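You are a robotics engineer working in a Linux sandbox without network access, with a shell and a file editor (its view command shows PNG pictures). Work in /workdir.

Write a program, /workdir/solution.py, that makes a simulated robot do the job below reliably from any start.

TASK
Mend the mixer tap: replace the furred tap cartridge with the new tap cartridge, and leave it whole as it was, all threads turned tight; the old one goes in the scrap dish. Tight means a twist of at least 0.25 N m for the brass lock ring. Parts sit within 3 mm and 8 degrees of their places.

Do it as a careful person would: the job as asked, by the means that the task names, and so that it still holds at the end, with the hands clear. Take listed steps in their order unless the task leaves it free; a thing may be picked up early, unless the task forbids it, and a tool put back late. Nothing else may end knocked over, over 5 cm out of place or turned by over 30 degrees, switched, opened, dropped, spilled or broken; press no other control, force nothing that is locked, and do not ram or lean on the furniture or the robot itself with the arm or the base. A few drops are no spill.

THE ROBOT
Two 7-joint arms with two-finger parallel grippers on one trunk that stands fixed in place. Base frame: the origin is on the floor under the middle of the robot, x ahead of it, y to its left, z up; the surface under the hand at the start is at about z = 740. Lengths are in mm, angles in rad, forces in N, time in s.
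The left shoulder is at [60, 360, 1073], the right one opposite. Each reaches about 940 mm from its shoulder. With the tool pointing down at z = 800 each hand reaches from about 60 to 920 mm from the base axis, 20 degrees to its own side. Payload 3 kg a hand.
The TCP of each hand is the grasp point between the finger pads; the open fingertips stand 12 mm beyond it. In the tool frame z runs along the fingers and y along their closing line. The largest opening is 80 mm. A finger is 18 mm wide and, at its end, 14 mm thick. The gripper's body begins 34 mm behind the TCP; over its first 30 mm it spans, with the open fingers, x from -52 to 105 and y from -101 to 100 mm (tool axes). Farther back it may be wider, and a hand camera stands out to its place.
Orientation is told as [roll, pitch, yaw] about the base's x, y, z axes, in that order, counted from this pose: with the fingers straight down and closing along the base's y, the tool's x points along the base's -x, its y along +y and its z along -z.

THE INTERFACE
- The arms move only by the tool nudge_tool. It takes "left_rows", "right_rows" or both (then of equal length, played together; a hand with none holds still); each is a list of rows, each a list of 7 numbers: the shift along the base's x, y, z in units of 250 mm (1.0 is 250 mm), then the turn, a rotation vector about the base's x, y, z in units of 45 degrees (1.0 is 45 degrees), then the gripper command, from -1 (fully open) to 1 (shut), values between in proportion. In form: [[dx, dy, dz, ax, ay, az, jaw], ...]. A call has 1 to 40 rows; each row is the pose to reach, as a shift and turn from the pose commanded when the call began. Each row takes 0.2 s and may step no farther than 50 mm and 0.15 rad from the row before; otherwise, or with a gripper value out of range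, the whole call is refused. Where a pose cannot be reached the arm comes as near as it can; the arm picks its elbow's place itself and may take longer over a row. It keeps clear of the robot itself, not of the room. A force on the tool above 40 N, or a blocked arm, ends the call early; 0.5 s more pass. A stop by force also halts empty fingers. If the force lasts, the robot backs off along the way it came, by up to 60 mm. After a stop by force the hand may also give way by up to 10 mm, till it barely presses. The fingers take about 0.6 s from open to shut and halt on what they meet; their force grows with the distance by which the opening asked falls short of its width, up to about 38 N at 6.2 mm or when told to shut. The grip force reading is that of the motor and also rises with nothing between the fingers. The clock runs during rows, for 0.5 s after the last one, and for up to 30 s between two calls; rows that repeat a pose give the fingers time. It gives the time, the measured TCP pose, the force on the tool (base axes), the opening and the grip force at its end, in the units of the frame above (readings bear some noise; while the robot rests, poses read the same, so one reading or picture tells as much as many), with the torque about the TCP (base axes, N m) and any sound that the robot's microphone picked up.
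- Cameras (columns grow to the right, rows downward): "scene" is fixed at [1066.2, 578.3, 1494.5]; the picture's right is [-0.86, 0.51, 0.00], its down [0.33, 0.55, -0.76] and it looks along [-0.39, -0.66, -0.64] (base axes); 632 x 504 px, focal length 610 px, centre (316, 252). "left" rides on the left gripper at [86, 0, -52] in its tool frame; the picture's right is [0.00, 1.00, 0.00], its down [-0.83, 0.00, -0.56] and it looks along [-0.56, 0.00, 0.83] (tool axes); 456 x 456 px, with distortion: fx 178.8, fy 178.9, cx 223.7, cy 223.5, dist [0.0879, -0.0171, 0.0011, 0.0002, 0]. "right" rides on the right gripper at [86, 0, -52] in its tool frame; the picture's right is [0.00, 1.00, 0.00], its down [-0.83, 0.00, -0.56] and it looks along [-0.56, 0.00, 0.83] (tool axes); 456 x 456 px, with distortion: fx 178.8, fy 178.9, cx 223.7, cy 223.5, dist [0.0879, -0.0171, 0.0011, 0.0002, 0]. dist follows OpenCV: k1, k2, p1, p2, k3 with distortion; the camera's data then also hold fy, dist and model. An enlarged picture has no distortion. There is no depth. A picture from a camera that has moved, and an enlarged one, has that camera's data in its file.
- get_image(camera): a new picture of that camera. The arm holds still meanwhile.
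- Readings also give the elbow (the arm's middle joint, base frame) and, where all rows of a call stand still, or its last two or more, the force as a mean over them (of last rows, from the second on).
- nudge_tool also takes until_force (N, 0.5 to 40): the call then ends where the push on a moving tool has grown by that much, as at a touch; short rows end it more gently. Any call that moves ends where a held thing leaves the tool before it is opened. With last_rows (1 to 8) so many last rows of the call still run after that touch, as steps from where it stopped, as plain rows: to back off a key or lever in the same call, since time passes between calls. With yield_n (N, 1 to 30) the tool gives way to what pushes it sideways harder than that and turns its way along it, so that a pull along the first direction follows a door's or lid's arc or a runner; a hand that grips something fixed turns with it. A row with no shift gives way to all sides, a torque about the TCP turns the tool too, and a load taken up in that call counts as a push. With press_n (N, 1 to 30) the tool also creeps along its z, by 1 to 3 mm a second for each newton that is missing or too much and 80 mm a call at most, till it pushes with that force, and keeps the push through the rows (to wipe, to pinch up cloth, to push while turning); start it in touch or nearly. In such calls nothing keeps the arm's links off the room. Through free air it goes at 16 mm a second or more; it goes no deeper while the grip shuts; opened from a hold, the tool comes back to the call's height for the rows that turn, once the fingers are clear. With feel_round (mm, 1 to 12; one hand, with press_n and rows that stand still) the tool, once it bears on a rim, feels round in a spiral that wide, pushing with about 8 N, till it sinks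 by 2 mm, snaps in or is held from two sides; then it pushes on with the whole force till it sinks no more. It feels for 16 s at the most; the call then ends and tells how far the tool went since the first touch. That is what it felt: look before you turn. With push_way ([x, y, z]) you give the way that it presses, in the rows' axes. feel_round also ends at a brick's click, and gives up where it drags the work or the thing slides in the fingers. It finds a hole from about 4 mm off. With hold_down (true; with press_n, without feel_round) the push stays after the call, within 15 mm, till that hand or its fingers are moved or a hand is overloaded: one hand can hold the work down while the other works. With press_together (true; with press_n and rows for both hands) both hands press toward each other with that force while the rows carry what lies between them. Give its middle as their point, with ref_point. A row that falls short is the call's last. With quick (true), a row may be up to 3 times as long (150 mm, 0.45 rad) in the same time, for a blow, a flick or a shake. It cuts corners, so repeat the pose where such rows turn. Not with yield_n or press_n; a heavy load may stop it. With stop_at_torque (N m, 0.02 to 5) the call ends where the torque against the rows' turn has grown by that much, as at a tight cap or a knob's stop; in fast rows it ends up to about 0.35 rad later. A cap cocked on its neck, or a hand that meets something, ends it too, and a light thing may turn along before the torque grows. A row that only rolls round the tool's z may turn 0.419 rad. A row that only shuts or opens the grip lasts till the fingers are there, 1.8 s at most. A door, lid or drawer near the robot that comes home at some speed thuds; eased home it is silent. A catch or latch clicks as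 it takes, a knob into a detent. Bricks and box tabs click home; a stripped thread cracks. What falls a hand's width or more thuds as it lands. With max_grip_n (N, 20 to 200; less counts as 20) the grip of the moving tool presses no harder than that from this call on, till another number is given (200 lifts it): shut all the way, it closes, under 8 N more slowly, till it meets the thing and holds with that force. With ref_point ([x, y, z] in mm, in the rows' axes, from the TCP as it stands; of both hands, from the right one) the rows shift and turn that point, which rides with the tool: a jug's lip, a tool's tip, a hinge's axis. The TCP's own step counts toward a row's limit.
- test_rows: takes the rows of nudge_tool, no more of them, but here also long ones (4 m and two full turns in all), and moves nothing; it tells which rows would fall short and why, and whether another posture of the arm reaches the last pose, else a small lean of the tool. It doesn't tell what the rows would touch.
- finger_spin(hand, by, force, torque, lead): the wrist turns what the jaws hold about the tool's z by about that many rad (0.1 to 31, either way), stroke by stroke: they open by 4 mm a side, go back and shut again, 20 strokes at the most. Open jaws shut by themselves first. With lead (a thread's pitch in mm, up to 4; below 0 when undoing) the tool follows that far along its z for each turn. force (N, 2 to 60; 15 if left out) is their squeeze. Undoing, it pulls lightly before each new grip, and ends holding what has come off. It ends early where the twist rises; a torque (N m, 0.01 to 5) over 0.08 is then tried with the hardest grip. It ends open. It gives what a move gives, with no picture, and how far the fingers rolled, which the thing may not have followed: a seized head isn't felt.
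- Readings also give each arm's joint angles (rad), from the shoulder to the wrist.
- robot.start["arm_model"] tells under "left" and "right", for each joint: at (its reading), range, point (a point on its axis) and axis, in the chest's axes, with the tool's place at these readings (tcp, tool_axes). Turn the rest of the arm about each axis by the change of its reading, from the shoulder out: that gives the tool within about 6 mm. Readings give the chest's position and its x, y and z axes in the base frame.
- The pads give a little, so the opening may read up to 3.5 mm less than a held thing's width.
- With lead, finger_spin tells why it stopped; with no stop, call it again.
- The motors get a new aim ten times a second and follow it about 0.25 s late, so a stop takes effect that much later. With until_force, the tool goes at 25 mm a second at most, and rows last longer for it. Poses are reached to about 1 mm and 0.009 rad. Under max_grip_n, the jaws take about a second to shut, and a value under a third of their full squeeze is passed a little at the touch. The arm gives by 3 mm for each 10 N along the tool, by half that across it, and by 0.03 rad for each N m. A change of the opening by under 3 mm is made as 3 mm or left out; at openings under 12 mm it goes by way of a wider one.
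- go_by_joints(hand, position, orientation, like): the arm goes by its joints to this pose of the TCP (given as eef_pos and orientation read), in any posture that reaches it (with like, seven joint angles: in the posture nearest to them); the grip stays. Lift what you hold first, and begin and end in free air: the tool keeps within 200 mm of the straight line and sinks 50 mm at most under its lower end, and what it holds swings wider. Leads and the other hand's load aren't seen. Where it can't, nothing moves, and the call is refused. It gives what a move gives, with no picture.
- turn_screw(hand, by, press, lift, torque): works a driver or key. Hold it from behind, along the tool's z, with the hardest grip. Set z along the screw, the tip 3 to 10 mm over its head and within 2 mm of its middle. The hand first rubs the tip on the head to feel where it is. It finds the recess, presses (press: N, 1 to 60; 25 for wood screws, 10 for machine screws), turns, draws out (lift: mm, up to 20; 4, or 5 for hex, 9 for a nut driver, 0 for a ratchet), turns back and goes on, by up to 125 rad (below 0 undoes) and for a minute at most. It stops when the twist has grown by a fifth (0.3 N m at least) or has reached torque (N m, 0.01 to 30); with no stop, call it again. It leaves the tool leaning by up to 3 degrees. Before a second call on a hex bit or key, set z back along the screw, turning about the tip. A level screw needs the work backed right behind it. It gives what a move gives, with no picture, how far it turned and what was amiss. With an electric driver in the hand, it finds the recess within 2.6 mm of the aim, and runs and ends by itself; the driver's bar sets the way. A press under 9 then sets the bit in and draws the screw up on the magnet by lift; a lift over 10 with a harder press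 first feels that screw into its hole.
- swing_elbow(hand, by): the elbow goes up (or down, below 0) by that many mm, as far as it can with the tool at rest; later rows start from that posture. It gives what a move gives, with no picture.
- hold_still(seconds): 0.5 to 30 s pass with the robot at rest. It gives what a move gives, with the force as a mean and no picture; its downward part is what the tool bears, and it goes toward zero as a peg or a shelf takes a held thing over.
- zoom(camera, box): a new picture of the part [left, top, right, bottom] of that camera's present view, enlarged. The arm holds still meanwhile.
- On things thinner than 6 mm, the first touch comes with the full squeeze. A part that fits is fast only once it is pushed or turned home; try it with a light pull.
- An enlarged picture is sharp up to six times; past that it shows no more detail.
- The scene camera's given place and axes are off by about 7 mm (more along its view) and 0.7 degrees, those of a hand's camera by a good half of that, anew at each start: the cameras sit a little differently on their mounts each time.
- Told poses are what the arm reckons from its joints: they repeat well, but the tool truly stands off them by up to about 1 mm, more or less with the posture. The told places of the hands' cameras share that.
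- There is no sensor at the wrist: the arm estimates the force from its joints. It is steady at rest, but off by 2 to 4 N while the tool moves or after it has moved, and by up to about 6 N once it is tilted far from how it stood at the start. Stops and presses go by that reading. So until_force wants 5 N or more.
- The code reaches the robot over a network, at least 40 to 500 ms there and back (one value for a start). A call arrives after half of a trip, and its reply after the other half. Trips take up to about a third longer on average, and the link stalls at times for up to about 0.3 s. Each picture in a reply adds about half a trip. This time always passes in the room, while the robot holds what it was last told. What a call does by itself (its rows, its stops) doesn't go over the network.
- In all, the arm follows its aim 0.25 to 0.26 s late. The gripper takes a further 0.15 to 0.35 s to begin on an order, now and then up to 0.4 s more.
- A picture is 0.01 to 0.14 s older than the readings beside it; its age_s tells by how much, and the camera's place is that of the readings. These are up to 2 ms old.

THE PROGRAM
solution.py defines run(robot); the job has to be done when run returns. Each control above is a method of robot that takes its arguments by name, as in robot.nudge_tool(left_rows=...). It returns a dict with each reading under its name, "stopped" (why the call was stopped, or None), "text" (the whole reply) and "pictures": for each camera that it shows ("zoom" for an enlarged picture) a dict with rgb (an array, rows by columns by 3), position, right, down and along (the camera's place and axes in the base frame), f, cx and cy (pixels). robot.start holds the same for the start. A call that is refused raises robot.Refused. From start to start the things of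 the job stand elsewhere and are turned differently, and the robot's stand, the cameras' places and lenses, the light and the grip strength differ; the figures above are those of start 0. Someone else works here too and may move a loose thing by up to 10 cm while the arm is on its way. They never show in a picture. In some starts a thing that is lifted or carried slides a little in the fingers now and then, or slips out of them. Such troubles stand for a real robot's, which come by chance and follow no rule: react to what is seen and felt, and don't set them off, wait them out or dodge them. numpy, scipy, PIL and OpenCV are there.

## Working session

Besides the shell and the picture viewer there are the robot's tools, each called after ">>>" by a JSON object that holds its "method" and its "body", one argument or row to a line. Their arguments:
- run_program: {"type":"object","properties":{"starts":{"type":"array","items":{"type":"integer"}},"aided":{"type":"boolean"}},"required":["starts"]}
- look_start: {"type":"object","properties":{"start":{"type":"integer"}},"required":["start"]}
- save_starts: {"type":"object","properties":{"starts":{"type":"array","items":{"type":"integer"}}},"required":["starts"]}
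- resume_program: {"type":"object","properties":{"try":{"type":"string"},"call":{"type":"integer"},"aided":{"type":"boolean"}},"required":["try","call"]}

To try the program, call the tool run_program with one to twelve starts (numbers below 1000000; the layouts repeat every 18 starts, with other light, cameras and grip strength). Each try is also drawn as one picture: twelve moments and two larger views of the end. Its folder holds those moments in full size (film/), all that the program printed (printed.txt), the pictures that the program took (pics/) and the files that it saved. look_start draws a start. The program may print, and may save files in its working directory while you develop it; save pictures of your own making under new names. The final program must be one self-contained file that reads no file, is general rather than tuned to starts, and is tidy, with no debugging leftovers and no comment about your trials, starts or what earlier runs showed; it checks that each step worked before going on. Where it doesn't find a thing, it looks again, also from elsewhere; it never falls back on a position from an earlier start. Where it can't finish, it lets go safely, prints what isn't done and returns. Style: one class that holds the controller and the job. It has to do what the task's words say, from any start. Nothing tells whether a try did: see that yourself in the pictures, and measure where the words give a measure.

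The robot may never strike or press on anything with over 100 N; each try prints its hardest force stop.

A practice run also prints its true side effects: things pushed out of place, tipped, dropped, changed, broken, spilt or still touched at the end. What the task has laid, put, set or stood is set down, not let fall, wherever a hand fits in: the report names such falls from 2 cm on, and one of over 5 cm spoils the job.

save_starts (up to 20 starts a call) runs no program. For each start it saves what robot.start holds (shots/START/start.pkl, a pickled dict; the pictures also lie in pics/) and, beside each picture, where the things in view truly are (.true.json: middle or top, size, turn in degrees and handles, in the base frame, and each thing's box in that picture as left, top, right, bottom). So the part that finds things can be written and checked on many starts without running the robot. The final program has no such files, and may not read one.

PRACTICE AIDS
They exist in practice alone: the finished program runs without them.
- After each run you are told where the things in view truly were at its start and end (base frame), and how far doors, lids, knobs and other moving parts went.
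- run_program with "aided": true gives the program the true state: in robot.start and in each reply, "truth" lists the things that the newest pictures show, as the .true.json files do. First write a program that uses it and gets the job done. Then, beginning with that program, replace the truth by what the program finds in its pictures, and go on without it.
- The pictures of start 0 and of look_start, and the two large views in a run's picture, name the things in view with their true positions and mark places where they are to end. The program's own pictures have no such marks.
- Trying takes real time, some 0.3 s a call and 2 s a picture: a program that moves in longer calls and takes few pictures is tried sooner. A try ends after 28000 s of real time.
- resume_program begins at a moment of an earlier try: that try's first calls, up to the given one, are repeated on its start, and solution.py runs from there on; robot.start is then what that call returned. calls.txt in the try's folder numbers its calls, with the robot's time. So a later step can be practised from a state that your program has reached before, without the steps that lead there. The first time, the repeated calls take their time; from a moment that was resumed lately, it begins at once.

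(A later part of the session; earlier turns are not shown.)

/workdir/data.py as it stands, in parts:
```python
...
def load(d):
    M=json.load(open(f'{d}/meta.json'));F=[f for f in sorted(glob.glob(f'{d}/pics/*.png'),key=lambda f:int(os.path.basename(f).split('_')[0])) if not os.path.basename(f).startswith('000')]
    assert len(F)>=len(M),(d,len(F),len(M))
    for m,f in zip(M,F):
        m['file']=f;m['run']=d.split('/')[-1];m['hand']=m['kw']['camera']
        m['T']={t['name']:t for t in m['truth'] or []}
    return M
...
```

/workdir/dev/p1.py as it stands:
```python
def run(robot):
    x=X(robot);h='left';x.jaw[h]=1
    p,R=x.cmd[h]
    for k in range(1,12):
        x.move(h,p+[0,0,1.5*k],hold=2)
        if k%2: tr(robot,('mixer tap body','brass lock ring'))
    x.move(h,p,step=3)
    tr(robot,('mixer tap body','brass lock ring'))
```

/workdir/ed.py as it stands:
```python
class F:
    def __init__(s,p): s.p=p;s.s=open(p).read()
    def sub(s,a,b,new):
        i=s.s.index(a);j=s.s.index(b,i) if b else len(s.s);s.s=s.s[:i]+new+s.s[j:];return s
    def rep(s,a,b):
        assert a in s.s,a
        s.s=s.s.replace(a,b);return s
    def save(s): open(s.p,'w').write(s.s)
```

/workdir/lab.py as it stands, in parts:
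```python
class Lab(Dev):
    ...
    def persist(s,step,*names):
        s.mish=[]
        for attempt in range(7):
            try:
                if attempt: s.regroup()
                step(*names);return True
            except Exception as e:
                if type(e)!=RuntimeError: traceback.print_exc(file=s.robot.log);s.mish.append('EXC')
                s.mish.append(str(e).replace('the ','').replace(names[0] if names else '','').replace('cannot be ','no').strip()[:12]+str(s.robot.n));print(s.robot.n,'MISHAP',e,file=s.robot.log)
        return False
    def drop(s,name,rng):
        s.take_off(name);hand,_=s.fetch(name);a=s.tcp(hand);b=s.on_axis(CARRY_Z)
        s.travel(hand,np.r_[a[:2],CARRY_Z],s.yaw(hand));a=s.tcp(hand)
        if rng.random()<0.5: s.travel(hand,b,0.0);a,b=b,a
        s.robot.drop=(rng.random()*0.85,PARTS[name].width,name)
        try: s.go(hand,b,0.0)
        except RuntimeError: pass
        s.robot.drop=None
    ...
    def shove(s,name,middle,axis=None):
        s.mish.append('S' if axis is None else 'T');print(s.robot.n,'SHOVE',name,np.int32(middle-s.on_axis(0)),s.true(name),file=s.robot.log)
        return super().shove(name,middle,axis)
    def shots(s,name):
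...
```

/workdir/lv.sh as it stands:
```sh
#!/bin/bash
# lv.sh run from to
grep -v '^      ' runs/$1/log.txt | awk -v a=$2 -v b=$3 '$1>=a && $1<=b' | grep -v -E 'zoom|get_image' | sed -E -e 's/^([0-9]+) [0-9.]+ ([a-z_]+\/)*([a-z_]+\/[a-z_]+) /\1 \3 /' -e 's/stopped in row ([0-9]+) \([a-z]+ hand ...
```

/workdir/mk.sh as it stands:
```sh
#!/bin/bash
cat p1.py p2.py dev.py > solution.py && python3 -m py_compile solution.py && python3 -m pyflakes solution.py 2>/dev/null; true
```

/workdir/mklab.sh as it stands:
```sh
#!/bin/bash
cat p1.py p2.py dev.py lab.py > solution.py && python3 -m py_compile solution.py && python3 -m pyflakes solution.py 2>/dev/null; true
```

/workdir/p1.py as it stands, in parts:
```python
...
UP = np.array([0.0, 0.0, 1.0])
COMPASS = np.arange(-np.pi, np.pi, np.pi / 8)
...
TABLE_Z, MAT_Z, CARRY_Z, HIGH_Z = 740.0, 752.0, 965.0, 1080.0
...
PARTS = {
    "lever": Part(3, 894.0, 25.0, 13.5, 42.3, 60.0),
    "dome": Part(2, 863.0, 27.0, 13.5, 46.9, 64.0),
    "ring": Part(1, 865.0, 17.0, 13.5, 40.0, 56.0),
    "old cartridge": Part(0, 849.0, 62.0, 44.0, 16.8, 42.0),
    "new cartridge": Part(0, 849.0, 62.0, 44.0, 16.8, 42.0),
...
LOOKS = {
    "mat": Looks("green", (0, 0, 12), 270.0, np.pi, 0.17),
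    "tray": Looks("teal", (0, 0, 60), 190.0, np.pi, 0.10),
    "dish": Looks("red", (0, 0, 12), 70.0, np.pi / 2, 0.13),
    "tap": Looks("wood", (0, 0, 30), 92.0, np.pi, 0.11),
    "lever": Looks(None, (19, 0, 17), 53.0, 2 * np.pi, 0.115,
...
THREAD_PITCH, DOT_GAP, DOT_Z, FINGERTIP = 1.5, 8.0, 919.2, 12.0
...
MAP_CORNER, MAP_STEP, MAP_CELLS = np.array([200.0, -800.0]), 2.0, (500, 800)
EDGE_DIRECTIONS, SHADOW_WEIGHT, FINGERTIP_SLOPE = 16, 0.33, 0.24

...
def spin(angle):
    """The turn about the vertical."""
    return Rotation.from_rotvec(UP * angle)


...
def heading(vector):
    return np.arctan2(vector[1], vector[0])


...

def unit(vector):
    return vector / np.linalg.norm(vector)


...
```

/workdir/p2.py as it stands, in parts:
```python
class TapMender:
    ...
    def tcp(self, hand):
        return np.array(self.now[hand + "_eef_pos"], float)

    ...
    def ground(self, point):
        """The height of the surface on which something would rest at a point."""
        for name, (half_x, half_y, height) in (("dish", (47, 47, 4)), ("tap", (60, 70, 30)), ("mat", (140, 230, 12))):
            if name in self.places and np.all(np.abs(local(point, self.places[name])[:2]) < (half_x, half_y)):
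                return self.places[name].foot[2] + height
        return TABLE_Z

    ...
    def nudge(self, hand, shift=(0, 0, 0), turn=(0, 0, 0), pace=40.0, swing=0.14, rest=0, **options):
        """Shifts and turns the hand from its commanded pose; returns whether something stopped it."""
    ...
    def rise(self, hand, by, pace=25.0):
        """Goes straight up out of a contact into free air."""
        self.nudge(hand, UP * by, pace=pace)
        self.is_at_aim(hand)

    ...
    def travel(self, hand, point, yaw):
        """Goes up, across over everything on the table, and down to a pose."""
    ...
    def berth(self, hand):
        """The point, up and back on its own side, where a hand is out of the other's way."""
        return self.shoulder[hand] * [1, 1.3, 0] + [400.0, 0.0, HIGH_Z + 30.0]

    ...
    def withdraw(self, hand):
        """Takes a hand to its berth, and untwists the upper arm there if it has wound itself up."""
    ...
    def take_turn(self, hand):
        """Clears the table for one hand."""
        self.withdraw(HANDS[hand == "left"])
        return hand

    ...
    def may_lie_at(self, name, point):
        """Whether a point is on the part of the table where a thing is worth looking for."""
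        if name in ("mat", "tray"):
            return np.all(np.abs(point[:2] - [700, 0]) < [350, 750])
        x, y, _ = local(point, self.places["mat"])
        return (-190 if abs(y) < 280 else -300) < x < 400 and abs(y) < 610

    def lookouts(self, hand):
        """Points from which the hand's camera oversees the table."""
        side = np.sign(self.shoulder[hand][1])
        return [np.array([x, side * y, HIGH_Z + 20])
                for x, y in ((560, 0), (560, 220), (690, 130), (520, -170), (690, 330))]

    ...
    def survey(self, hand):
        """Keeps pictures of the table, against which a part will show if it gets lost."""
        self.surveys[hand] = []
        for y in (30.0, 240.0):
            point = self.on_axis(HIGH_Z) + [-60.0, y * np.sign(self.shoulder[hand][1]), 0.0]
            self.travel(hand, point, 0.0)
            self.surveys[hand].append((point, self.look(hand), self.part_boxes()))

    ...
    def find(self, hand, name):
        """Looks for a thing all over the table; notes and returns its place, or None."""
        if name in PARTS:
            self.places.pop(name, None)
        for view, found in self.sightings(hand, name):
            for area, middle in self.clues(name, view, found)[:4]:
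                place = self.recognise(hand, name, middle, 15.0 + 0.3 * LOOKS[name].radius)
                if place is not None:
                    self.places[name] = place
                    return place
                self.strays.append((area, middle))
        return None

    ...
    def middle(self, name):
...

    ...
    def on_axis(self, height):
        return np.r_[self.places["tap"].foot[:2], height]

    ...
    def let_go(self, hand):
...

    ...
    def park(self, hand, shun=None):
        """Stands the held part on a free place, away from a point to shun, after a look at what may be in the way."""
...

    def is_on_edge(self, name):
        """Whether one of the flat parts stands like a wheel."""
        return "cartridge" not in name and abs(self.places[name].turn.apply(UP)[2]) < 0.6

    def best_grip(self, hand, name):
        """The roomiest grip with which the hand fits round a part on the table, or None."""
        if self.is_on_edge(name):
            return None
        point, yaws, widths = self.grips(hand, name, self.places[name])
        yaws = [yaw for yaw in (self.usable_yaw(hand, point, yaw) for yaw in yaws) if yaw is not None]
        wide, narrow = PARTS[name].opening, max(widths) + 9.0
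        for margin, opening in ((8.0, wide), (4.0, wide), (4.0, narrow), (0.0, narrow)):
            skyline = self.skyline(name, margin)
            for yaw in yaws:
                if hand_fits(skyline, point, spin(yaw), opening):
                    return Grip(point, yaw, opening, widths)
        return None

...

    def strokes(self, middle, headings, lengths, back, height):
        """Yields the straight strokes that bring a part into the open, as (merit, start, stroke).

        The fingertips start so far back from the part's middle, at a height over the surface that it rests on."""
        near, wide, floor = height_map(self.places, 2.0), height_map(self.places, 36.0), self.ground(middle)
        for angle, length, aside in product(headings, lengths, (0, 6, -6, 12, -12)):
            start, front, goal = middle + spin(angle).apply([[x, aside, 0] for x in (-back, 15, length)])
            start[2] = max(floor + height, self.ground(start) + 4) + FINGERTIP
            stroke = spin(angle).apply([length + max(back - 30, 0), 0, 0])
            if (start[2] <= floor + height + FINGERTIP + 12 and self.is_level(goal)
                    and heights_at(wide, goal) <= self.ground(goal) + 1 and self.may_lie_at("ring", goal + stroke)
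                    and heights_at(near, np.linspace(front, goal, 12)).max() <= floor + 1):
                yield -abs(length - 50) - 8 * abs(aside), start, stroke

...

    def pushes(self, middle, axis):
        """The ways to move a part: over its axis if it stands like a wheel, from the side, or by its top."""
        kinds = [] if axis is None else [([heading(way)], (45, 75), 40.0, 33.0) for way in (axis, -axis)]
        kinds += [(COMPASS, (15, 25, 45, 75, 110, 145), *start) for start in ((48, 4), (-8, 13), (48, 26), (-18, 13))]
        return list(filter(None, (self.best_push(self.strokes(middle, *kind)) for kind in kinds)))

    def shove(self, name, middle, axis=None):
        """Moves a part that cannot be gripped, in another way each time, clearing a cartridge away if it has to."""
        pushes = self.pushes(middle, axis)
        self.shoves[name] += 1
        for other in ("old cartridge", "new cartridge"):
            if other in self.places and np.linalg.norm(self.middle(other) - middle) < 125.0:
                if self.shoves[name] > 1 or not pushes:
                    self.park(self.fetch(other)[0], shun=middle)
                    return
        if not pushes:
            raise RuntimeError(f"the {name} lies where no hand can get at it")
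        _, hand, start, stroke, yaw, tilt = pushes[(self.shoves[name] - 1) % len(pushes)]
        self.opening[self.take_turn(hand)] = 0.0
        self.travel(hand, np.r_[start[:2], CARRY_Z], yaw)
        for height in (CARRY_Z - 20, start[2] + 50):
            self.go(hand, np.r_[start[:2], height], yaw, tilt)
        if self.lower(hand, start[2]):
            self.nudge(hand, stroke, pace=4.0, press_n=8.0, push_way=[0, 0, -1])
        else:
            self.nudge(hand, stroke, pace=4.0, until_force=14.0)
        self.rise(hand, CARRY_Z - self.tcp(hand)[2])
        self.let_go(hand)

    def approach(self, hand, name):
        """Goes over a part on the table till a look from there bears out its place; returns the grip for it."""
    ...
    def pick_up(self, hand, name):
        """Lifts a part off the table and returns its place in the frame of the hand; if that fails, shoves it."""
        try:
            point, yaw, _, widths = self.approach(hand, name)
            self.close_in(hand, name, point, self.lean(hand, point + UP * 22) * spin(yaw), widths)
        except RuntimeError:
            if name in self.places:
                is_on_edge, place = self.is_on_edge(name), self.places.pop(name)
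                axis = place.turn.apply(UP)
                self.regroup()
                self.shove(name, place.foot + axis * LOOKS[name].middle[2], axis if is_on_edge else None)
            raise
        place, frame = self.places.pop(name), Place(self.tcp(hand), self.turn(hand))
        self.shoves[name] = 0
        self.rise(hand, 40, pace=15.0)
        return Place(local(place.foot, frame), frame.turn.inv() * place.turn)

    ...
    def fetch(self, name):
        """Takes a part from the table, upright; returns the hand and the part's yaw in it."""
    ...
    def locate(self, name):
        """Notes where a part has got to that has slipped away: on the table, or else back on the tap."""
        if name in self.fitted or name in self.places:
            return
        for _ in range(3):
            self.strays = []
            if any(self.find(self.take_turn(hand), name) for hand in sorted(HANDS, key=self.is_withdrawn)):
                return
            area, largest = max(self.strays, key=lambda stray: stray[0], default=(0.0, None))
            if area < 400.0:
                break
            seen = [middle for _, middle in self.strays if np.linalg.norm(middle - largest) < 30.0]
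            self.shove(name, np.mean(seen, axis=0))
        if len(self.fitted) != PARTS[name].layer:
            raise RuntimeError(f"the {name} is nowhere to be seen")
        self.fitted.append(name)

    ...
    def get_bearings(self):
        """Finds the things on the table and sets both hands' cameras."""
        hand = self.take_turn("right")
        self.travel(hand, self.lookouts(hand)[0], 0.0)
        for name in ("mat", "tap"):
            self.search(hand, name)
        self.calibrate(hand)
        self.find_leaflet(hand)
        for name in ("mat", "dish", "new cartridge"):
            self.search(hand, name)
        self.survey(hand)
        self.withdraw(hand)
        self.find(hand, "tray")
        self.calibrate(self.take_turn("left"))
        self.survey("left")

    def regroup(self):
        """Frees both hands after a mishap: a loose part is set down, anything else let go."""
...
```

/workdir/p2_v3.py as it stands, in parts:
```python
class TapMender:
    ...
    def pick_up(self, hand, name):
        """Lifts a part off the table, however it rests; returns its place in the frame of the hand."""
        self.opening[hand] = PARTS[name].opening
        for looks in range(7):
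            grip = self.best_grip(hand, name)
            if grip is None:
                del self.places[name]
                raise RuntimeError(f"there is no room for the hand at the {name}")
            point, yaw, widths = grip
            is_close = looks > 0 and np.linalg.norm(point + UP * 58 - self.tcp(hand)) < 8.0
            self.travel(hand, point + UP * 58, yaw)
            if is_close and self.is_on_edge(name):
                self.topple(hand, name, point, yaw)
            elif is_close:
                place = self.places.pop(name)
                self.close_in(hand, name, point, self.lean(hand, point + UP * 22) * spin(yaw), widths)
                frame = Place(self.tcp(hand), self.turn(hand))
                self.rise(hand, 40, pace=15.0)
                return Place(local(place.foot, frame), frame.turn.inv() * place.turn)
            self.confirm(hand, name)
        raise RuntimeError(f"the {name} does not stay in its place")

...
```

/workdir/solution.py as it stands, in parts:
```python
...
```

```bash
cd /workdir && cat > e43.py <<'EOF'
from ed import F
f=F('p1.py')
f.rep('''def unit(vector):''','''def is_on_edge(name, place):
    """Whether one of the flat parts stands like a wheel."""
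    return "cartridge" not in name and abs(place.turn.apply(UP)[2]) < 0.6


def unit(vector):''')
f.rep('''EDGE_DIRECTIONS, SHADOW_WEIGHT, FINGERTIP_SLOPE = 16, 0.33, 0.24''','''EDGE_DIRECTIONS, SHADOW_WEIGHT, FINGERTIP_SLOPE, PART_AREA = 16, 0.33, 0.24, 400.0''')
f.save()
f=F('p2.py')
f.sub('    def is_on_edge(self, name):','    def best_grip','')
f.rep('if self.is_on_edge(name):','if is_on_edge(name, self.places[name]):')
f.rep('''                is_on_edge, place = self.is_on_edge(name), self.places.pop(name)
                axis = place.turn.apply(UP)
                self.regroup()
                self.shove(name, place.foot + axis * LOOKS[name].middle[2], axis if is_on_edge else None)
''','''                place = self.places.pop(name)
                axis = place.turn.apply(UP)
                self.regroup()
                self.shove(name, place.foot + axis * LOOKS[name].middle[2], axis if is_on_edge(name, place) else None)
''')
f.rep('''                if place is not None:
                    self.places[name] = place''','''                if place is not None and (area > PART_AREA or not is_on_edge(name, place)):
                    self.places[name] = place''')
f.rep('(-190 if abs(y) < 280 else -300)','(-190 if abs(y) < 280 else -400)')
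f.rep('''        for y in (30.0, 240.0):
            point = self.on_axis(HIGH_Z) + [-60.0, y * np.sign(self.shoulder[hand][1]), 0.0]
''','''        side = np.sign(self.shoulder[hand][1])
        for point in [self.on_axis(HIGH_Z) + [-60.0, side * y, 0.0] for y in (30.0, 240.0)] + [self.berth(hand)]:
''')
f.rep('''        self.survey(hand)
        self.withdraw(hand)
''','''        self.survey(hand)
''')
f.rep('''    def strokes(self, middle, headings, lengths, back, height):
        """Yields the straight strokes''','''    def tipping_strokes(self, middle, way):
        """Yields the rising strokes that tip a part over, as (merit, start, stroke)."""
        foot, turn = np.r_[middle[:2], self.ground(middle)], spin(heading(way))
        for height, aside in product((8, 15), (0, 6, -6)):
            yield -height - 8 * abs(aside), foot + turn.apply([-40, aside, height + FINGERTIP]), turn.apply([55, 0, 38])

    def level_strokes(self, middle, back, height):
        """Yields the level strokes''')
f.rep('product(headings, lengths, (0, 6, -6, 12, -12))','product(COMPASS, (15, 25, 45, 75, 110, 145), (0, 6, -6, 12, -12))')
f.sub('    def pushes(self, middle, axis):','        self.opening[self.take_turn(hand)] = 0.0','''    def next_push(self, name, middle, axis):
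        """Another push each time: over the part's axis if it stands like a wheel, else from the side or by its top."""
        count = self.shoves[name]
        ways = [] if axis is None else [axis] if name == "lever" else [axis, -axis]
        kinds = [[self.tipping_strokes(middle, way) for way in ways],
                 [self.level_strokes(middle, *start) for start in ((48, 4), (48, 21), (-8, 13), (-18, 13))]]
        for kind in kinds[::-1] if count % 3 == 2 else kinds:
            pushes = list(filter(None, map(self.best_push, kind)))
            if pushes:
                return pushes[count % len(pushes)]
        return None

    def shove(self, name, middle, axis=None):
        """Moves a part that cannot be gripped, or first a cartridge beside it; returns whether there was a way."""
        push = self.next_push(name, middle, axis)
        for other in ("old cartridge", "new cartridge"):
            if other in self.places and np.linalg.norm(self.middle(other) - middle) < 125.0:
                if self.shoves[name] or push is None:
                    self.park(self.fetch(other)[0], shun=middle)
                    return True
        if push is None:
            return False
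        self.shoves[name] += 1
        _, hand, start, stroke, yaw, tilt = push
''')
f.rep('''            self.nudge(hand, stroke, pace=4.0, press_n=8.0, push_way=[0, 0, -1])''','''            self.nudge(hand, stroke * [1, 1, 0], pace=4.0, press_n=8.0, push_way=[0, 0, -1])''')
f.rep('''        self.rise(hand, CARRY_Z - self.tcp(hand)[2])
        self.let_go(hand)
''','''        self.rise(hand, CARRY_Z - self.tcp(hand)[2])
        self.let_go(hand)
        return True
''')
f.rep('''            if area < 400.0:
                break
            seen = [middle for _, middle in self.strays if np.linalg.norm(middle - largest) < 30.0]
            self.shove(name, np.mean(seen, axis=0))
''','''            seen = [middle for _, middle in self.strays if np.linalg.norm(middle - largest) < 30.0]
            if area < PART_AREA or not self.shove(name, np.mean(seen, axis=0)):
                break
''')
f.save()
EOF
python3 e43.py && ./mk.sh; grep -n "def withdraw" -A12 p2.py | head -14; grep -n "def get_bearings" -A16 p2.py
```

```text
255:    def withdraw(self, hand):
256-        """Takes a hand to its berth, and untwists the upper arm there if it has wound itself up."""
257-        if not self.is_withdrawn(hand):
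258-            self.travel(hand, self.berth(hand), 0.0)
259-            if abs(self.now[hand + "_joint angles"][2]) > 0.5:
260-                self.now = self.robot.go_by_joints(hand=hand, position=self.now[hand + "_eef_pos"],
261-                                                   orientation=self.now[hand + "_orientation"],
262-                                                   like=self.robot.start[hand + "_joint angles"])
263-                self.aim[hand] = (self.tcp(hand), self.turn(hand))
264-
265-    def take_turn(self, hand):
266-        """Clears the table for one hand."""
267-        self.withdraw(HANDS[hand == "left"])
1005:    def get_bearings(self):
1006-        """Finds the things on the table and sets both hands' cameras."""
1007-        hand = self.take_turn("right")
1008-        self.travel(hand, self.lookouts(hand)[0], 0.0)
1009-        for name in ("mat", "tap"):
1010-            self.search(hand, name)
1011-        self.calibrate(hand)
1012-        self.find_leaflet(hand)
1013-        for name in ("mat", "dish", "new cartridge"):
1014-            self.search(hand, name)
1015-        self.survey(hand)
1016-        self.find(hand, "tray")
1017-        self.calibrate(self.take_turn("left"))
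1018-        self.survey("left")
1019-
1020-    def regroup(self):
1021-        """Frees both hands after a mishap: a loose part is set down, anything else let go."""
```

```bash
cd /workdir && python3 - <<'EOF'
from ed import F
f=F('lab.py')
f.rep('''        if rng.random()<0.5: s.travel(hand,b,0.0);a,b=b,a
        s.robot.drop=(rng.random()*0.85,PARTS[name].width,name)''','''        k=rng.random()*0.55
        if rng.random()<0.5: s.travel(hand,b,0.0);a,b=b,a;k+=0.25
        s.robot.drop=(k,PARTS[name].width,name)''')
f.rep("for attempt in range(7):","for attempt in range(9):")
f.rep("""        return super().shove(name,middle,axis)""","""        ok=super().shove(name,middle,axis);s.mish[-1]+='' if ok else '!';return ok""")
f.rep("s.mish.append(str(e).replace('the ','').replace(names[0] if names else '','').replace('cannot be ','no').strip()[:12]+str(s.robot.n))","s.mish.append(('' if 'cannot be gripped' in str(e) else str(e).replace('the ','').replace(names[0] if names else '','').replace('cannot be ','no').strip()[:12])+str(s.robot.n))")
f.save()
EOF
./mklab.sh
```

```text
(no output)
```

>>> {"method": "run_program", "body": {
  "starts": [378,380,382,384,386,388,391,395],
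  "aided": true
}}

```text
start 378: the program ran to its end; ended at 1226 s after 707 calls; force stops 0; side effects: none; picture: runs/038_start378/film.png
truly, at the start (base frame, mm): new tap cartridge middle [690.0, -108.0, 783.0], turned 7.0 degrees; chrome dome middle [774.0, 40.0, 877.0], turned 90.0 degrees; tap lever middle [801.0, 40.0, 910.0], turned 90.0 degrees; mixer scrap top [739.0, 205.0, 756.0], turned 90.0 degrees; mixer tap leaflet middle [548.0, 66.0, 873.0], turned 87.0 degrees; scrap dish middle [739.0, 205.0, 763.0], turned 90.0 degrees; teal t-shirt middle [693.0, -428.0, 776.0], its own corners (two of the hem, then the upper outer ends) [[689.0, -349.0, 745.0], [697.0, -421.0, 745.0], [595.0, -477.0, 745.0], [770.0, -373.0, 745.0]], the middle of its top edge [670.0, -512.0, 749.0], 21% lying open
truly, at the end (base frame, mm): new tap cartridge middle [839.0, -272.0, 771.0], turned -137.0 degrees; brass lock ring middle [720.0, -289.0, 748.0], turned 121.0 degrees; chrome dome middle [696.0, 472.0, 753.0], turned 90.0 degrees; tap lever middle [795.0, 448.0, 756.0], turned 88.0 degrees; furred tap cartridge middle [742.0, 210.0, 769.0], turned 90.0 degrees; mixer scrap top [739.0, 205.0, 756.0], turned 90.0 degrees; teal t-shirt middle [693.0, -428.0, 776.0], its own corners (two of the hem, then the upper outer ends) [[689.0, -349.0, 745.0], [697.0, -421.0, 745.0], [595.0, -477.0, 745.0], [770.0, -373.0, 745.0]], the middle of its top edge [670.0, -512.0, 749.0], 21% lying open; ironing tray middle [684.0, -425.0, 755.0], turned 180.0 degrees
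!! 325 regroup/park/travel/go/move heard: thud | !! 325 regroup/park/travel/go/move stopped in row 5 (right hand): the held thing left the tool; the comma | !! 452 scrap/take_for_dish/pick_up/close_in/move the left forearm leant on something, up to 20 N | !! 479 scrap/take_for_dish/pick_up/close_in/move the left forearm leant on something, up to 19 N | !! 507 scrap/take_for_dish/pick_up/close_in/move the left forearm leant on something, up to 12 N | !! 508 scrap/take_for_dish/pick_up/close_in/move the left forearm leant on something, up to 24 N | !! 509 scrap/take_for_dish/pick_up/close_in/move the left forearm leant on something, up to 26 N | !! 510 scrap/take_for_dish/pick_up/close_in/lower the left forearm leant on something, up to 41 N | !! 511 scrap/take_for_dish/pick_up/close_in/lower the left forearm leant on something, up to 29 N | !! 539 scrap/take_for_dish/pick_up/close_in/move the left forearm leant on something, up to 20 N | !! 540 scrap/take_for_dish/pick_up/regroup/rise the left forearm leant on something, up to 4 N | !! 587 scrap/take_for_dish/pick_up/close_in/lower the left forearm leant on something, up to 31 N | !! 588 scrap/take_for_dish/pick_up/close_in/grip/jaws the left forearm leant on something, up to 33 N | !! 589 scrap/take_for_dish/pick_up/rise the left forearm leant on something, up to 30 N | 
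176 old c [19, 302, 753]t90 ok  | 385 ring [63, 353, 748]t180 ok  | 618 ring [-52, -328, 748]t180 FAIL T! 630 T! 637 T! 644 T! 651 T! 658 T! 665 T! 672 T! 679 T! 686
time 1225.3 calls 707

start 380: the program ran to its end; ended at 1030 s after 605 calls; force stops 0; side effects: mixer dome on the floor; picture: runs/038_start380/film.png
truly, at the start (base frame, mm): new tap cartridge middle [629.0, -156.0, 783.0], turned -60.0 degrees; chrome dome middle [624.0, 40.0, 877.0], turned 90.0 degrees; tap lever middle [651.0, 40.0, 910.0], turned 90.0 degrees; mixer scrap top [589.0, 205.0, 756.0], turned 90.0 degrees; mixer tap leaflet middle [390.0, 24.0, 873.0], turned 88.0 degrees; scrap dish middle [589.0, 205.0, 763.0], turned 90.0 degrees; mixer tap body middle [652.0, 40.0, 813.0], turned 90.0 degrees; teal t-shirt middle [543.0, -428.0, 776.0], its own corners (two of the hem, then the upper outer ends) [[539.0, -349.0, 745.0], [547.0, -421.0, 745.0], [445.0, -477.0, 745.0], [620.0, -373.0, 745.0]], the middle of its top edge [520.0, -512.0, 749.0], 21% lying open; tap mending board middle [659.0, 40.0, 746.0], turned 90.0 degrees; ironing tray middle [534.0, -425.0, 755.0], turned 180.0 degrees
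truly, at the end (base frame, mm): new tap cartridge middle [629.0, -156.0, 783.0], turned -60.0 degrees; brass lock ring middle [690.0, -224.0, 748.0], turned -141.0 degrees; chrome dome middle [1034.0, 248.0, 24.0], turned -22.0 degrees; tap lever middle [871.0, 62.0, 756.0], turned -105.0 degrees; furred tap cartridge middle [588.0, 204.0, 787.0], turned 89.0 degrees; mixer scrap top [589.0, 205.0, 756.0], turned 90.0 degrees; teal t-shirt middle [543.0, -428.0, 776.0], its own corners (two of the hem, then the upper outer ends) [[539.0, -349.0, 745.0], [547.0, -421.0, 745.0], [445.0, -477.0, 745.0], [620.0, -373.0, 745.0]], the middle of its top edge [520.0, -512.0, 749.0], 21% lying open; ironing tray middle [534.0, -425.0, 755.0], turned 180.0 degrees
!! 164 drop/fetch/pick_up/rise stopped in row 3 (right hand): the held thing left the tool; the comma | !! 253 drop/go/move heard: thud | !! 254 regroup/rise heard: thud | 
184 ring [-48, -92, 773]t90 ok T 204 | 253 dome [410, 207, 24]t90 FAIL S! is nowhere t275 is nowhere t295 S! is nowhere t315 is nowhere t335 S! is nowhere t355 is nowhere t375 is nowhere t395 is nowhere t413 S! is nowhere t432 | 465 lever [247, 21, 756]t0 FAIL S! left hand ca482 S! left hand ca494 S! left hand ca506 S! left hand ca520 S! left hand ca532 S! left hand ca544 S! left hand ca556 S! left hand ca570 S! left hand ca582
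time 1029.7 calls 605

start 382: the program ran to its end; ended at 2207 s after 960 calls; force stops 0; side effects: mixer lever was dropped, not set down; mixer ring was dropped, not set down; picture: runs/038_start382/film.png
truly, at the start (base frame, mm): new tap cartridge middle [675.0, -164.0, 783.0], turned 1.0 degrees; chrome dome middle [724.0, 40.0, 877.0], turned 90.0 degrees; tap lever middle [751.0, 40.0, 910.0], turned 90.0 degrees; mixer scrap top [689.0, 205.0, 756.0], turned 90.0 degrees; mixer tap leaflet middle [494.0, 40.0, 873.0], turned 90.0 degrees; teal t-shirt middle [643.0, -428.0, 776.0], its own corners (two of the hem, then the upper outer ends) [[639.0, -349.0, 745.0], [647.0, -421.0, 745.0], [545.0, -477.0, 745.0], [720.0, -373.0, 745.0]], the middle of its top edge [620.0, -512.0, 749.0], 21% lying open; mixer tap body middle [752.0, 40.0, 813.0], turned 90.0 degrees
truly, at the end (base frame, mm): new tap cartridge middle [675.0, -164.0, 783.0], turned 1.0 degrees; brass lock ring middle [788.0, 145.0, 760.0], turned 95.0 degrees; chrome dome middle [741.0, -238.0, 753.0], turned 1.0 degrees; tap lever middle [796.0, -184.0, 765.0], turned -43.0 degrees; furred tap cartridge middle [777.0, 206.0, 783.0], turned 89.0 degrees; mixer scrap top [683.0, 205.0, 756.0], turned 88.0 degrees; teal t-shirt middle [643.0, -429.0, 776.0], its own corners (two of the hem, then the upper outer ends) [[639.0, -350.0, 745.0], [646.0, -422.0, 745.0], [544.0, -478.0, 745.0], [720.0, -374.0, 745.0]], the middle of its top edge [619.0, -513.0, 749.0], 21% lying open; ironing tray middle [633.0, -426.0, 755.0], turned 180.0 degrees

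175 old c [31, 137, 764]t90 ok S 195 S 212 S fingers met 239 S fingers met 263 S | 407 old c [28, 124, 765]t90 ok  | 504 ring [88, -396, 748]t180 ok S 526 T 553 | 650 ring [-42, 282, 748]t0 ok  | 697 lever [75, -220, 765]t158 FAIL T 726 T! 750 T! 773 T! 796 T! 819 S T! 869 T! 892 T! 915 T! 939
time 2204.8 calls 960

start 384: the program ran to its end; ended at 1021 s after 516 calls; force stops 0; side effects: none; picture: runs/038_start384/film.png
truly, at the start (base frame, mm): new tap cartridge middle [748.0, -164.0, 783.0], turned 36.0 degrees; chrome dome middle [774.0, 40.0, 877.0], turned 90.0 degrees; tap lever middle [801.0, 40.0, 910.0], turned 90.0 degrees; mixer scrap top [739.0, 205.0, 756.0], turned 90.0 degrees; mixer tap leaflet middle [548.0, 63.0, 873.0], turned 91.0 degrees; scrap dish middle [739.0, 205.0, 763.0], turned 90.0 degrees; teal t-shirt middle [693.0, -428.0, 776.0], its own corners (two of the hem, then the upper outer ends) [[689.0, -349.0, 745.0], [697.0, -421.0, 745.0], [595.0, -477.0, 745.0], [770.0, -373.0, 745.0]], the middle of its top edge [670.0, -512.0, 749.0], 21% lying open
truly, at the end (base frame, mm): new tap cartridge middle [748.0, -164.0, 783.0], turned 36.0 degrees; brass lock ring middle [780.0, 484.0, 748.0], turned 138.0 degrees; chrome dome middle [695.0, 460.0, 753.0], turned -164.0 degrees; tap lever middle [918.0, 27.0, 764.0], turned -173.0 degrees; furred tap cartridge middle [739.0, 201.0, 787.0], turned 90.0 degrees; mixer scrap top [739.0, 202.0, 756.0], turned 90.0 degrees; teal t-shirt middle [693.0, -428.0, 776.0], its own corners (two of the hem, then the upper outer ends) [[689.0, -349.0, 745.0], [697.0, -421.0, 745.0], [595.0, -477.0, 745.0], [770.0, -373.0, 745.0]], the middle of its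 top edge [670.0, -512.0, 749.0], 21% lying open; ironing tray middle [684.0, -425.0, 755.0], turned 180.0 degrees

160 dome [-46, 270, 753]t0 ok  | 202 lever [0, 258, 757]t90 ok T 221 S T 278 T 298 | 388 lever [144, -13, 764]t176 FAIL S! 403 S! 416 S! 427 S! 440 S! 451 S! 460 S! 472 S! 484 S! 495
time 1019.9 calls 516

start 386: the program ran to its end; ended at 1234 s after 753 calls; force stops 1, the hardest at 40 N; side effects: none; picture: runs/038_start386/film.png
truly, at the start (base frame, mm): new tap cartridge middle [708.0, -177.0, 783.0], turned -102.0 degrees; chrome dome middle [624.0, -60.0, 877.0], turned 90.0 degrees; tap lever middle [651.0, -60.0, 910.0], turned 90.0 degrees; mixer scrap top [589.0, 105.0, 756.0], turned 90.0 degrees; scrap dish middle [589.0, 105.0, 763.0], turned 90.0 degrees; mixer tap leaflet middle [402.0, -99.0, 873.0], turned 89.0 degrees; mixer tap body middle [651.0, -60.0, 813.0], turned 90.0 degrees
truly, at the end (base frame, mm): new tap cartridge middle [676.0, 83.0, 783.0], turned 73.0 degrees; brass lock ring middle [617.0, 216.0, 748.0], turned 156.0 degrees; chrome dome middle [762.0, -228.0, 765.0], turned 91.0 degrees; tap lever middle [622.0, -200.0, 768.0], turned 99.0 degrees; furred tap cartridge middle [587.0, 104.0, 787.0], turned 56.0 degrees; mixer scrap top [589.0, 105.0, 756.0], turned 90.0 degrees; scrap dish middle [589.0, 105.0, 763.0], turned 90.0 degrees; mixer tap body middle [650.0, -60.0, 813.0], turned 90.0 degrees; tap mending board middle [659.0, -60.0, 746.0], turned 90.0 degrees; mixer tap leaflet middle [402.0, -99.0, 873.0], turned 89.0 degrees; teal t-shirt middle [543.0, -528.0, 776.0], its own corners (two of the hem, then the upper outer ends) [[539.0, -449.0, 745.0],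 [547.0, -521.0, 745.0], [445.0, -577.0, 745.0], [620.0, -473.0, 745.0]], the middle of its top edge [520.0, -612.0, 749.0], 21% lying open; ironing tray middle [534.0, -525.0, 755.0], turned 180.0 degrees

169 new c [71, -99, 783]t0 ok  | 215 new c [42, -60, 818]t0 ok S 234 S 251 S 268 S 282 | 367 old c [57, 121, 783]t0 ok  | 428 new c [62, -87, 783]t0 ok  | 489 old c [48, 98, 783]t0 ok  | 550 ring [15, -175, 772]t44 ok S S 613 S 630 T 647 T 663 S 680 T 696
time 1233.2 calls 753

start 388: the program ran to its end; ended at 884 s after 542 calls; force stops 0; side effects: mixer lever was dropped, not set down; mixer ring was dropped, not set down; picture: runs/038_start388/film.png
truly, at the start (base frame, mm): new tap cartridge middle [715.0, -218.0, 783.0], turned -38.0 degrees; chrome dome middle [724.0, -60.0, 877.0], turned 90.0 degrees; tap lever middle [751.0, -60.0, 910.0], turned 90.0 degrees; mixer scrap top [689.0, 105.0, 756.0], turned 90.0 degrees; mixer tap leaflet middle [494.0, -42.0, 873.0], turned 90.0 degrees; scrap dish middle [689.0, 105.0, 763.0], turned 90.0 degrees; mixer tap body middle [751.0, -60.0, 813.0], turned 90.0 degrees
truly, at the end (base frame, mm): new tap cartridge middle [753.0, 203.0, 771.0], turned -89.0 degrees; brass lock ring middle [741.0, -167.0, 760.0], turned -64.0 degrees; chrome dome middle [717.0, -362.0, 753.0], turned 1.0 degrees; tap lever middle [706.0, 237.0, 756.0], turned -1.0 degrees; furred tap cartridge middle [689.0, 105.0, 787.0], turned 90.0 degrees; mixer scrap top [689.0, 105.0, 756.0], turned 90.0 degrees; scrap dish middle [689.0, 105.0, 763.0], turned 90.0 degrees; mixer tap body middle [750.0, -61.0, 813.0], turned 90.0 degrees; mixer tap leaflet middle [494.0, -42.0, 873.0], turned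 90.0 degrees; tap mending board middle [759.0, -60.0, 746.0], turned 90.0 degrees; teal t-shirt middle [643.0, -528.0, 776.0], its own corners (two of the hem, then the upper outer ends) [[639.0, -449.0, 745.0], [647.0, -521.0, 745.0], [545.0, -577.0, 745.0], [720.0, -473.0, 745.0]], the middle of its top edge [620.0, -612.0, 749.0], 21% lying open; ironing tray middle [634.0, -525.0, 755.0], turned 180.0 degrees

167 ring [-61, -205, 760]t0 ok  | 220 ring [-48, -168, 760]t0 ok S 239 S 264 | 310 new c [88, -225, 765]t90 ok  | 382 ring [21, -118, 760]t0 ok  | 430 ring [16, -92, 760]t0 ok  | 482 lever [61, -200, 764]t176 ok 
time 883.4 calls 542

start 391: the program ran to its end; ended at 787 s after 469 calls; force stops 0; side effects: mixer lever was dropped, not set down; mixer ring was dropped, not set down; picture: runs/038_start391/film.png
truly, at the start (base frame, mm): new tap cartridge middle [575.0, -132.0, 783.0], turned -152.0 degrees; chrome dome middle [674.0, -10.0, 877.0], turned 90.0 degrees; tap lever middle [701.0, -10.0, 910.0], turned 90.0 degrees; mixer scrap top [639.0, 155.0, 756.0], turned 90.0 degrees; mixer tap leaflet middle [440.0, 12.0, 873.0], turned 91.0 degrees; scrap dish middle [639.0, 155.0, 763.0], turned 90.0 degrees; mixer tap body middle [702.0, -10.0, 813.0], turned 90.0 degrees; teal t-shirt middle [593.0, -478.0, 776.0], its own corners (two of the hem, then the upper outer ends) [[589.0, -399.0, 745.0], [597.0, -471.0, 745.0], [495.0, -527.0, 745.0], [670.0, -423.0, 745.0]], the middle of its top edge [570.0, -562.0, 749.0], 21% lying open
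truly, at the end (base frame, mm): new tap cartridge middle [575.0, -132.0, 783.0], turned -152.0 degrees; brass lock ring middle [769.0, -52.0, 760.0], turned -54.0 degrees; chrome dome middle [644.0, -189.0, 765.0], turned 86.0 degrees; tap lever middle [742.0, -156.0, 768.0], turned 79.0 degrees; furred tap cartridge middle [638.0, 155.0, 787.0], turned 90.0 degrees; mixer scrap top [639.0, 155.0, 756.0], turned 90.0 degrees; teal t-shirt middle [593.0, -478.0, 776.0], its own corners (two of the hem, then the upper outer ends) [[589.0, -399.0, 745.0], [597.0, -471.0, 745.0], [495.0, -527.0, 745.0], [670.0, -423.0, 745.0]], the middle of its top edge [570.0, -562.0, 749.0], 21% lying open; ironing tray middle [584.0, -475.0, 755.0], turned 180.0 degrees

167 dome [-28, -173, 765]t0 ok  | 215 ring [-3, -226, 760]t0 ok  | 263 lever [90, -168, 768]t0 ok  | 311 ring [70, -59, 773]t90 FAIL S S 363 T 380 T 396 S 412 S! 420 S! 427 S! 434 S! 441 S! 448
time 786.1 calls 469

start 395: the program ran to its end; ended at 2231 s after 1180 calls; force stops 1, the hardest at 40 N; side effects: mixer ring was dropped, not set down; mixer lever was dropped, not set down; picture: runs/038_start395/film.png
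truly, at the start (base frame, mm): new tap cartridge middle [787.0, -139.0, 783.0], turned 71.0 degrees; chrome dome middle [774.0, 40.0, 877.0], turned 90.0 degrees; tap lever middle [801.0, 40.0, 910.0], turned 90.0 degrees; mixer scrap top [739.0, 205.0, 756.0], turned 90.0 degrees; mixer tap leaflet middle [539.0, 25.0, 873.0], turned 92.0 degrees; teal t-shirt middle [693.0, -428.0, 776.0], its own corners (two of the hem, then the upper outer ends) [[689.0, -349.0, 745.0], [697.0, -421.0, 745.0], [595.0, -477.0, 745.0], [770.0, -373.0, 745.0]], the middle of its top edge [670.0, -512.0, 749.0], 21% lying open; ironing tray middle [684.0, -425.0, 755.0], turned 180.0 degrees
truly, at the end (base frame, mm): new tap cartridge middle [793.0, -282.0, 771.0], turned 1.0 degrees; brass lock ring middle [733.0, -257.0, 748.0], turned 90.0 degrees; chrome dome middle [697.0, 401.0, 753.0], turned 54.0 degrees; tap lever middle [787.0, 227.0, 792.0], turned 90.0 degrees; furred tap cartridge middle [737.0, 203.0, 787.0], turned 97.0 degrees; mixer scrap top [739.0, 205.0, 756.0], turned 90.0 degrees; teal t-shirt middle [693.0, -428.0, 776.0], its own corners (two of the hem, then the upper outer ends) [[689.0, -349.0, 745.0], [697.0, -421.0, 745.0], [595.0, -477.0, 745.0], [770.0, -373.0, 745.0]], the middle of its top edge [670.0, -512.0, 749.0], 21% lying open; ironing tray middle [684.0, -425.0, 755.0], turned 180.0 degrees
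!! 467 drop/take_off/fetch/pick_up/close_in/lower the left forearm leant on something, up to 24 N | !! 468 drop/take_off/fetch/pick_up/close_in/grip/jaws the left forearm leant on something, up to 30 N | !! 561 recover/fetch/pick_up/close_in/lower the left forearm leant on something, up to 34 N | !! 562 recover/fetch/pick_up/close_in/lower the left forearm leant on something, up to 45 N | !! 625 recover/fetch/pick_up/close_in/lower the left forearm leant on something, up to 32 N | !! 626 recover/fetch/pick_up/close_in/lower the left forearm leant on something, up to 32 N | !! 653 recover/fetch/pick_up/close_in/lower the left forearm leant on something, up to 44 N | !! 654 recover/fetch/pick_up/close_in/lower the left forearm leant on something, up to 43 N | !! 655 recover/fetch/pick_up/regroup/rise the left forearm leant on something, up to 10 N | !! 746 recover/fetch/pick_up/close_in/move the left forearm leant on something, up to 11 N | !! 941 recover/fetch/park/travel/go/move heard: thud | !! 941 recover/fetch/park/travel/go/move stopped in row 4 (left hand): the held thing left the tool; the comman | 
164 dome [-39, 285, 753]t0 ok  | 216 ring [89, 190, 760]t180 ok  | 297 lever [18, 256, 756]t0 ok S 316 | 505 old c [60, 164, 765]t90 ok S fingers met 574 S 602 S fingers met 638 S fingers met 667 S nomade out a733 S left hand wa758 | 884 old c [97, 201, 765]t90 ok slipped out 941 | 1020 lever [11, 185, 792]t27 FAIL T! 1032 T! 1056 T! 1078 T! 1103 T! 1110 T! 1133 T! 1141 T! 1149 T! 1157
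time 2230.4 calls 1180
```

```bash
cd /workdir; ./lv.sh 038_start378 440 456 250 | sed -E -e "s/ Tz [-0-9.]+//" -e "s/'//g"; echo; ./lv.sh 038_start395 460 470 250 | sed -E -e "s/ Tz [-0-9.]+//" -e "s/'//g"; python3 - <<'EOF'
import json
for r in ('038_start378','038_start395'):
  last=None
  for e in json.load(open(f'runs/{r}/meta.json')):
    for t in e['truth'] or []:
        if t['name']=='mixer tap leaflet':
            c=t['centre']
            if last is None or sum(abs(a-b) for a,b in zip(c,last))>2: print(r,e['n'],c,t['yaw'])
            last=c
EOF
```

```text
440 set_down/rise r 3 [0.0,0.0,60.0] 0.0  -> [706.8,-260.9,813.1] [0.002,0.003,-1.574] F [-0.6,-0.8,-0.3] w 56.6 g 0.1 el 1267.9 
441 go/move r 4 [-0.2,-0.5,151.8] -0.0  -> [706.7,-261.6,965.0] [0.002,0.003,-1.574] F [-0.7,-2.5,-1.8] w 56.6 g 0.1 el 1327.2 
442 go/move r 3 [0.0,0.0,115.0] 0.0  -> [706.3,-261.7,1080.3] [0.0,0.004,-1.574] F [0.0,-2.4,-1.4] w 56.6 g 0.1 el 1347.1 
443 go/move r 12 [6.5,270.9,0.0] 1.57  -> [712.8,9.2,1080.2] [0.005,0.0,-0.002] F [-0.5,-2.7,-0.3] w 56.6 g 0.0 el 1256.0 
445 NOTE recognise old cartridge 0.17 [ 724.2 -127.3  764.4] yaw -31.1 up 0.0 err [-29.8  -4.3] -40.1
446 go/move r 14 [-253.3,-477.9,30.0] 0.0  -> [460.7,-466.9,1110.0] [0.002,0.005,-0.004] F [-0.4,-3.5,-0.8] w 56.6 g 0.0 el 1392.9 
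447 go/move l 15 [225.3,-553.0,-30.0] 0.16  -> [685.9,-84.7,1080.3] [-0.01,-0.012,0.162] F [0.8,0.0,2.1] w 41.4 g 0.0 el 1221.0 
448 go/move l 4 [55.8,-39.7,-115.0] 0.0  -> [741.2,-124.9,965.1] [-0.152,-0.159,0.178] F [1.9,-0.1,3.5] w 41.4 g 0.0 el 1160.1 
449 go/move l 4 [0.0,0.0,-141.1] 0.0  -> [740.4,-124.9,823.9] [-0.15,-0.159,0.178] F [1.4,0.2,1.9] w 41.4 g 0.1 el 1099.2 
450 NOTE recognise old cartridge 0.16 [ 724.3 -127.2  764.4] yaw -31.6 up 0.0 err [-29.7  -4.2] -40.6
451 go/move l 1 [0.1,-0.1,0.0] -0.01  -> [741.1,-124.4,824.1] [-0.15,-0.161,0.169] F [0.6,0.5,1.7] w 41.4 g 0.2 el 1097.9 
452 close_in/move l 1 [0.0,0.0,-36.0] 0.0  -> [741.7,-124.9,802.2] [-0.164,-0.155,0.174] F [0.9,-0.1,2.3] w 41.4 g 0.1 el 1081.8 [the left forearm leant on something,up to 20 N,stops so far: 1,STOP1 the arm was blocked (forearm on somet
453 regroup/rise l 7 [0.0,0.0,162.8] 0.0  -> [741.8,-125.0,964.7] [-0.164,-0.155,0.173] F [1.6,-0.1,0.8] w 41.4 g 0.1 el 1161.0 [stops so far: 1]
454 regroup/rise r 1 [0.0,0.0,0.0] 0.0  -> [460.0,-468.5,1110.0] [0.002,0.005,-0.004] F [-0.4,-1.5,-2.0] w 56.6 g 0.0 el 1392.9 [stops so far: 1]
454 SHOVE old cartridge [ -24 -163  764] [-18,-162,764]t90
455 go/move l 4 [-56.5,39.8,115.0] 0.0  -> [686.0,-84.8,1079.4] [-0.016,-0.024,0.162] F [1.0,-0.5,-0.1] w 41.4 g 0.1 el 1228.0 [stops so far: 1]
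456 go/move l 15 [-225.2,553.2,30.0] -0.16  -> [459.0,467.9,1109.9] [0.0,-0.007,0.002] F [1.0,-1.1,1.8] w 41.4 g 0.0 el 1393.0 [stops so far: 1]

460 go/move l 3 [0.0,0.0,-111.0] 0.0  -> [733.8,-137.2,853.4] [-0.128,-0.166,0.012] F [0.1,-0.2,1.4] w 41.4 g 0.0 el 1115.0 
461 NOTE recognise old cartridge 0.19 [ 734.1 -130.8  752. ] yaw 40.9 up 1.0 err [1.1 1.2] -1.1
462 go/move l 3 [0.3,0.3,111.0] 0.0  -> [734.0,-137.2,964.7] [-0.14,-0.18,0.014] F [-0.9,-0.4,0.1] w 41.4 g 0.1 el 1165.1 
463 go/move l 3 [0.3,6.4,0.0] 0.4  -> [734.5,-130.2,964.7] [-0.183,-0.106,0.431] F [-0.7,1.5,0.5] w 41.4 g 0.0 el 1169.1 
464 go/move l 3 [0.0,0.0,-111.0] 0.0  -> [734.0,-130.5,853.9] [-0.167,-0.094,0.426] F [-0.2,-0.6,0.8] w 41.4 g 0.0 el 1118.9 
465 close_in/move l 1 [0.0,0.0,-36.0] -0.0  -> [734.3,-131.7,820.2] [-0.181,-0.107,0.426] F [-0.1,-1.2,1.5] w 41.4 g 0.0 el 1101.1 
466 close_in/move l 1 [-0.2,0.9,-2.2] -0.0  -> [734.5,-129.8,816.6] [-0.185,-0.103,0.421] F [0.1,-0.4,0.3] w 41.4 g 0.1 el 1102.0 
467 close_in/lower l 8 [-0.0,-0.0,-22.0] 0.0 {until_force: 6.0} -> [736.4,-131.2,802.2] [-0.195,-0.104,0.426] F [0.3,-1.2,0.9] w 41.4 g 0.1 el 1088.0 [the left forearm leant on something,up to 24 N]
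468 grip/jaws l 1 [0.0,0.0,0.0] 0.0  -> [735.8,-131.2,802.3] [-0.194,-0.104,0.426] F [2.1,-2.2,11.4] w 16.8 g 37.0 el 1089.9 [the left forearm leant on something,up to 30 N]
469 pick_up/rise l 3 [0.0,0.0,40.0] 0.0  -> [734.6,-129.6,834.0] [-0.183,-0.101,0.424] F [-1.8,0.0,0.2] w 16.4 g 37.0 el 1114.8 
470 go/move l 4 [0.0,0.0,131.0] 0.0  -> [733.6,-129.7,965.5] [-0.178,-0.106,0.424] F [-0.6,-0.5,-0.5] w 16.4 g 37.2 el 1169.1 
038_start378 3 [548.0, 66.0, 873.0] 87.0
038_start378 530 [545.0, 68.0, 873.0] 87.0
038_start395 3 [539.0, 25.0, 873.0] 92.0
038_start395 763 [527.0, 24.0, 873.0] 90.0
```

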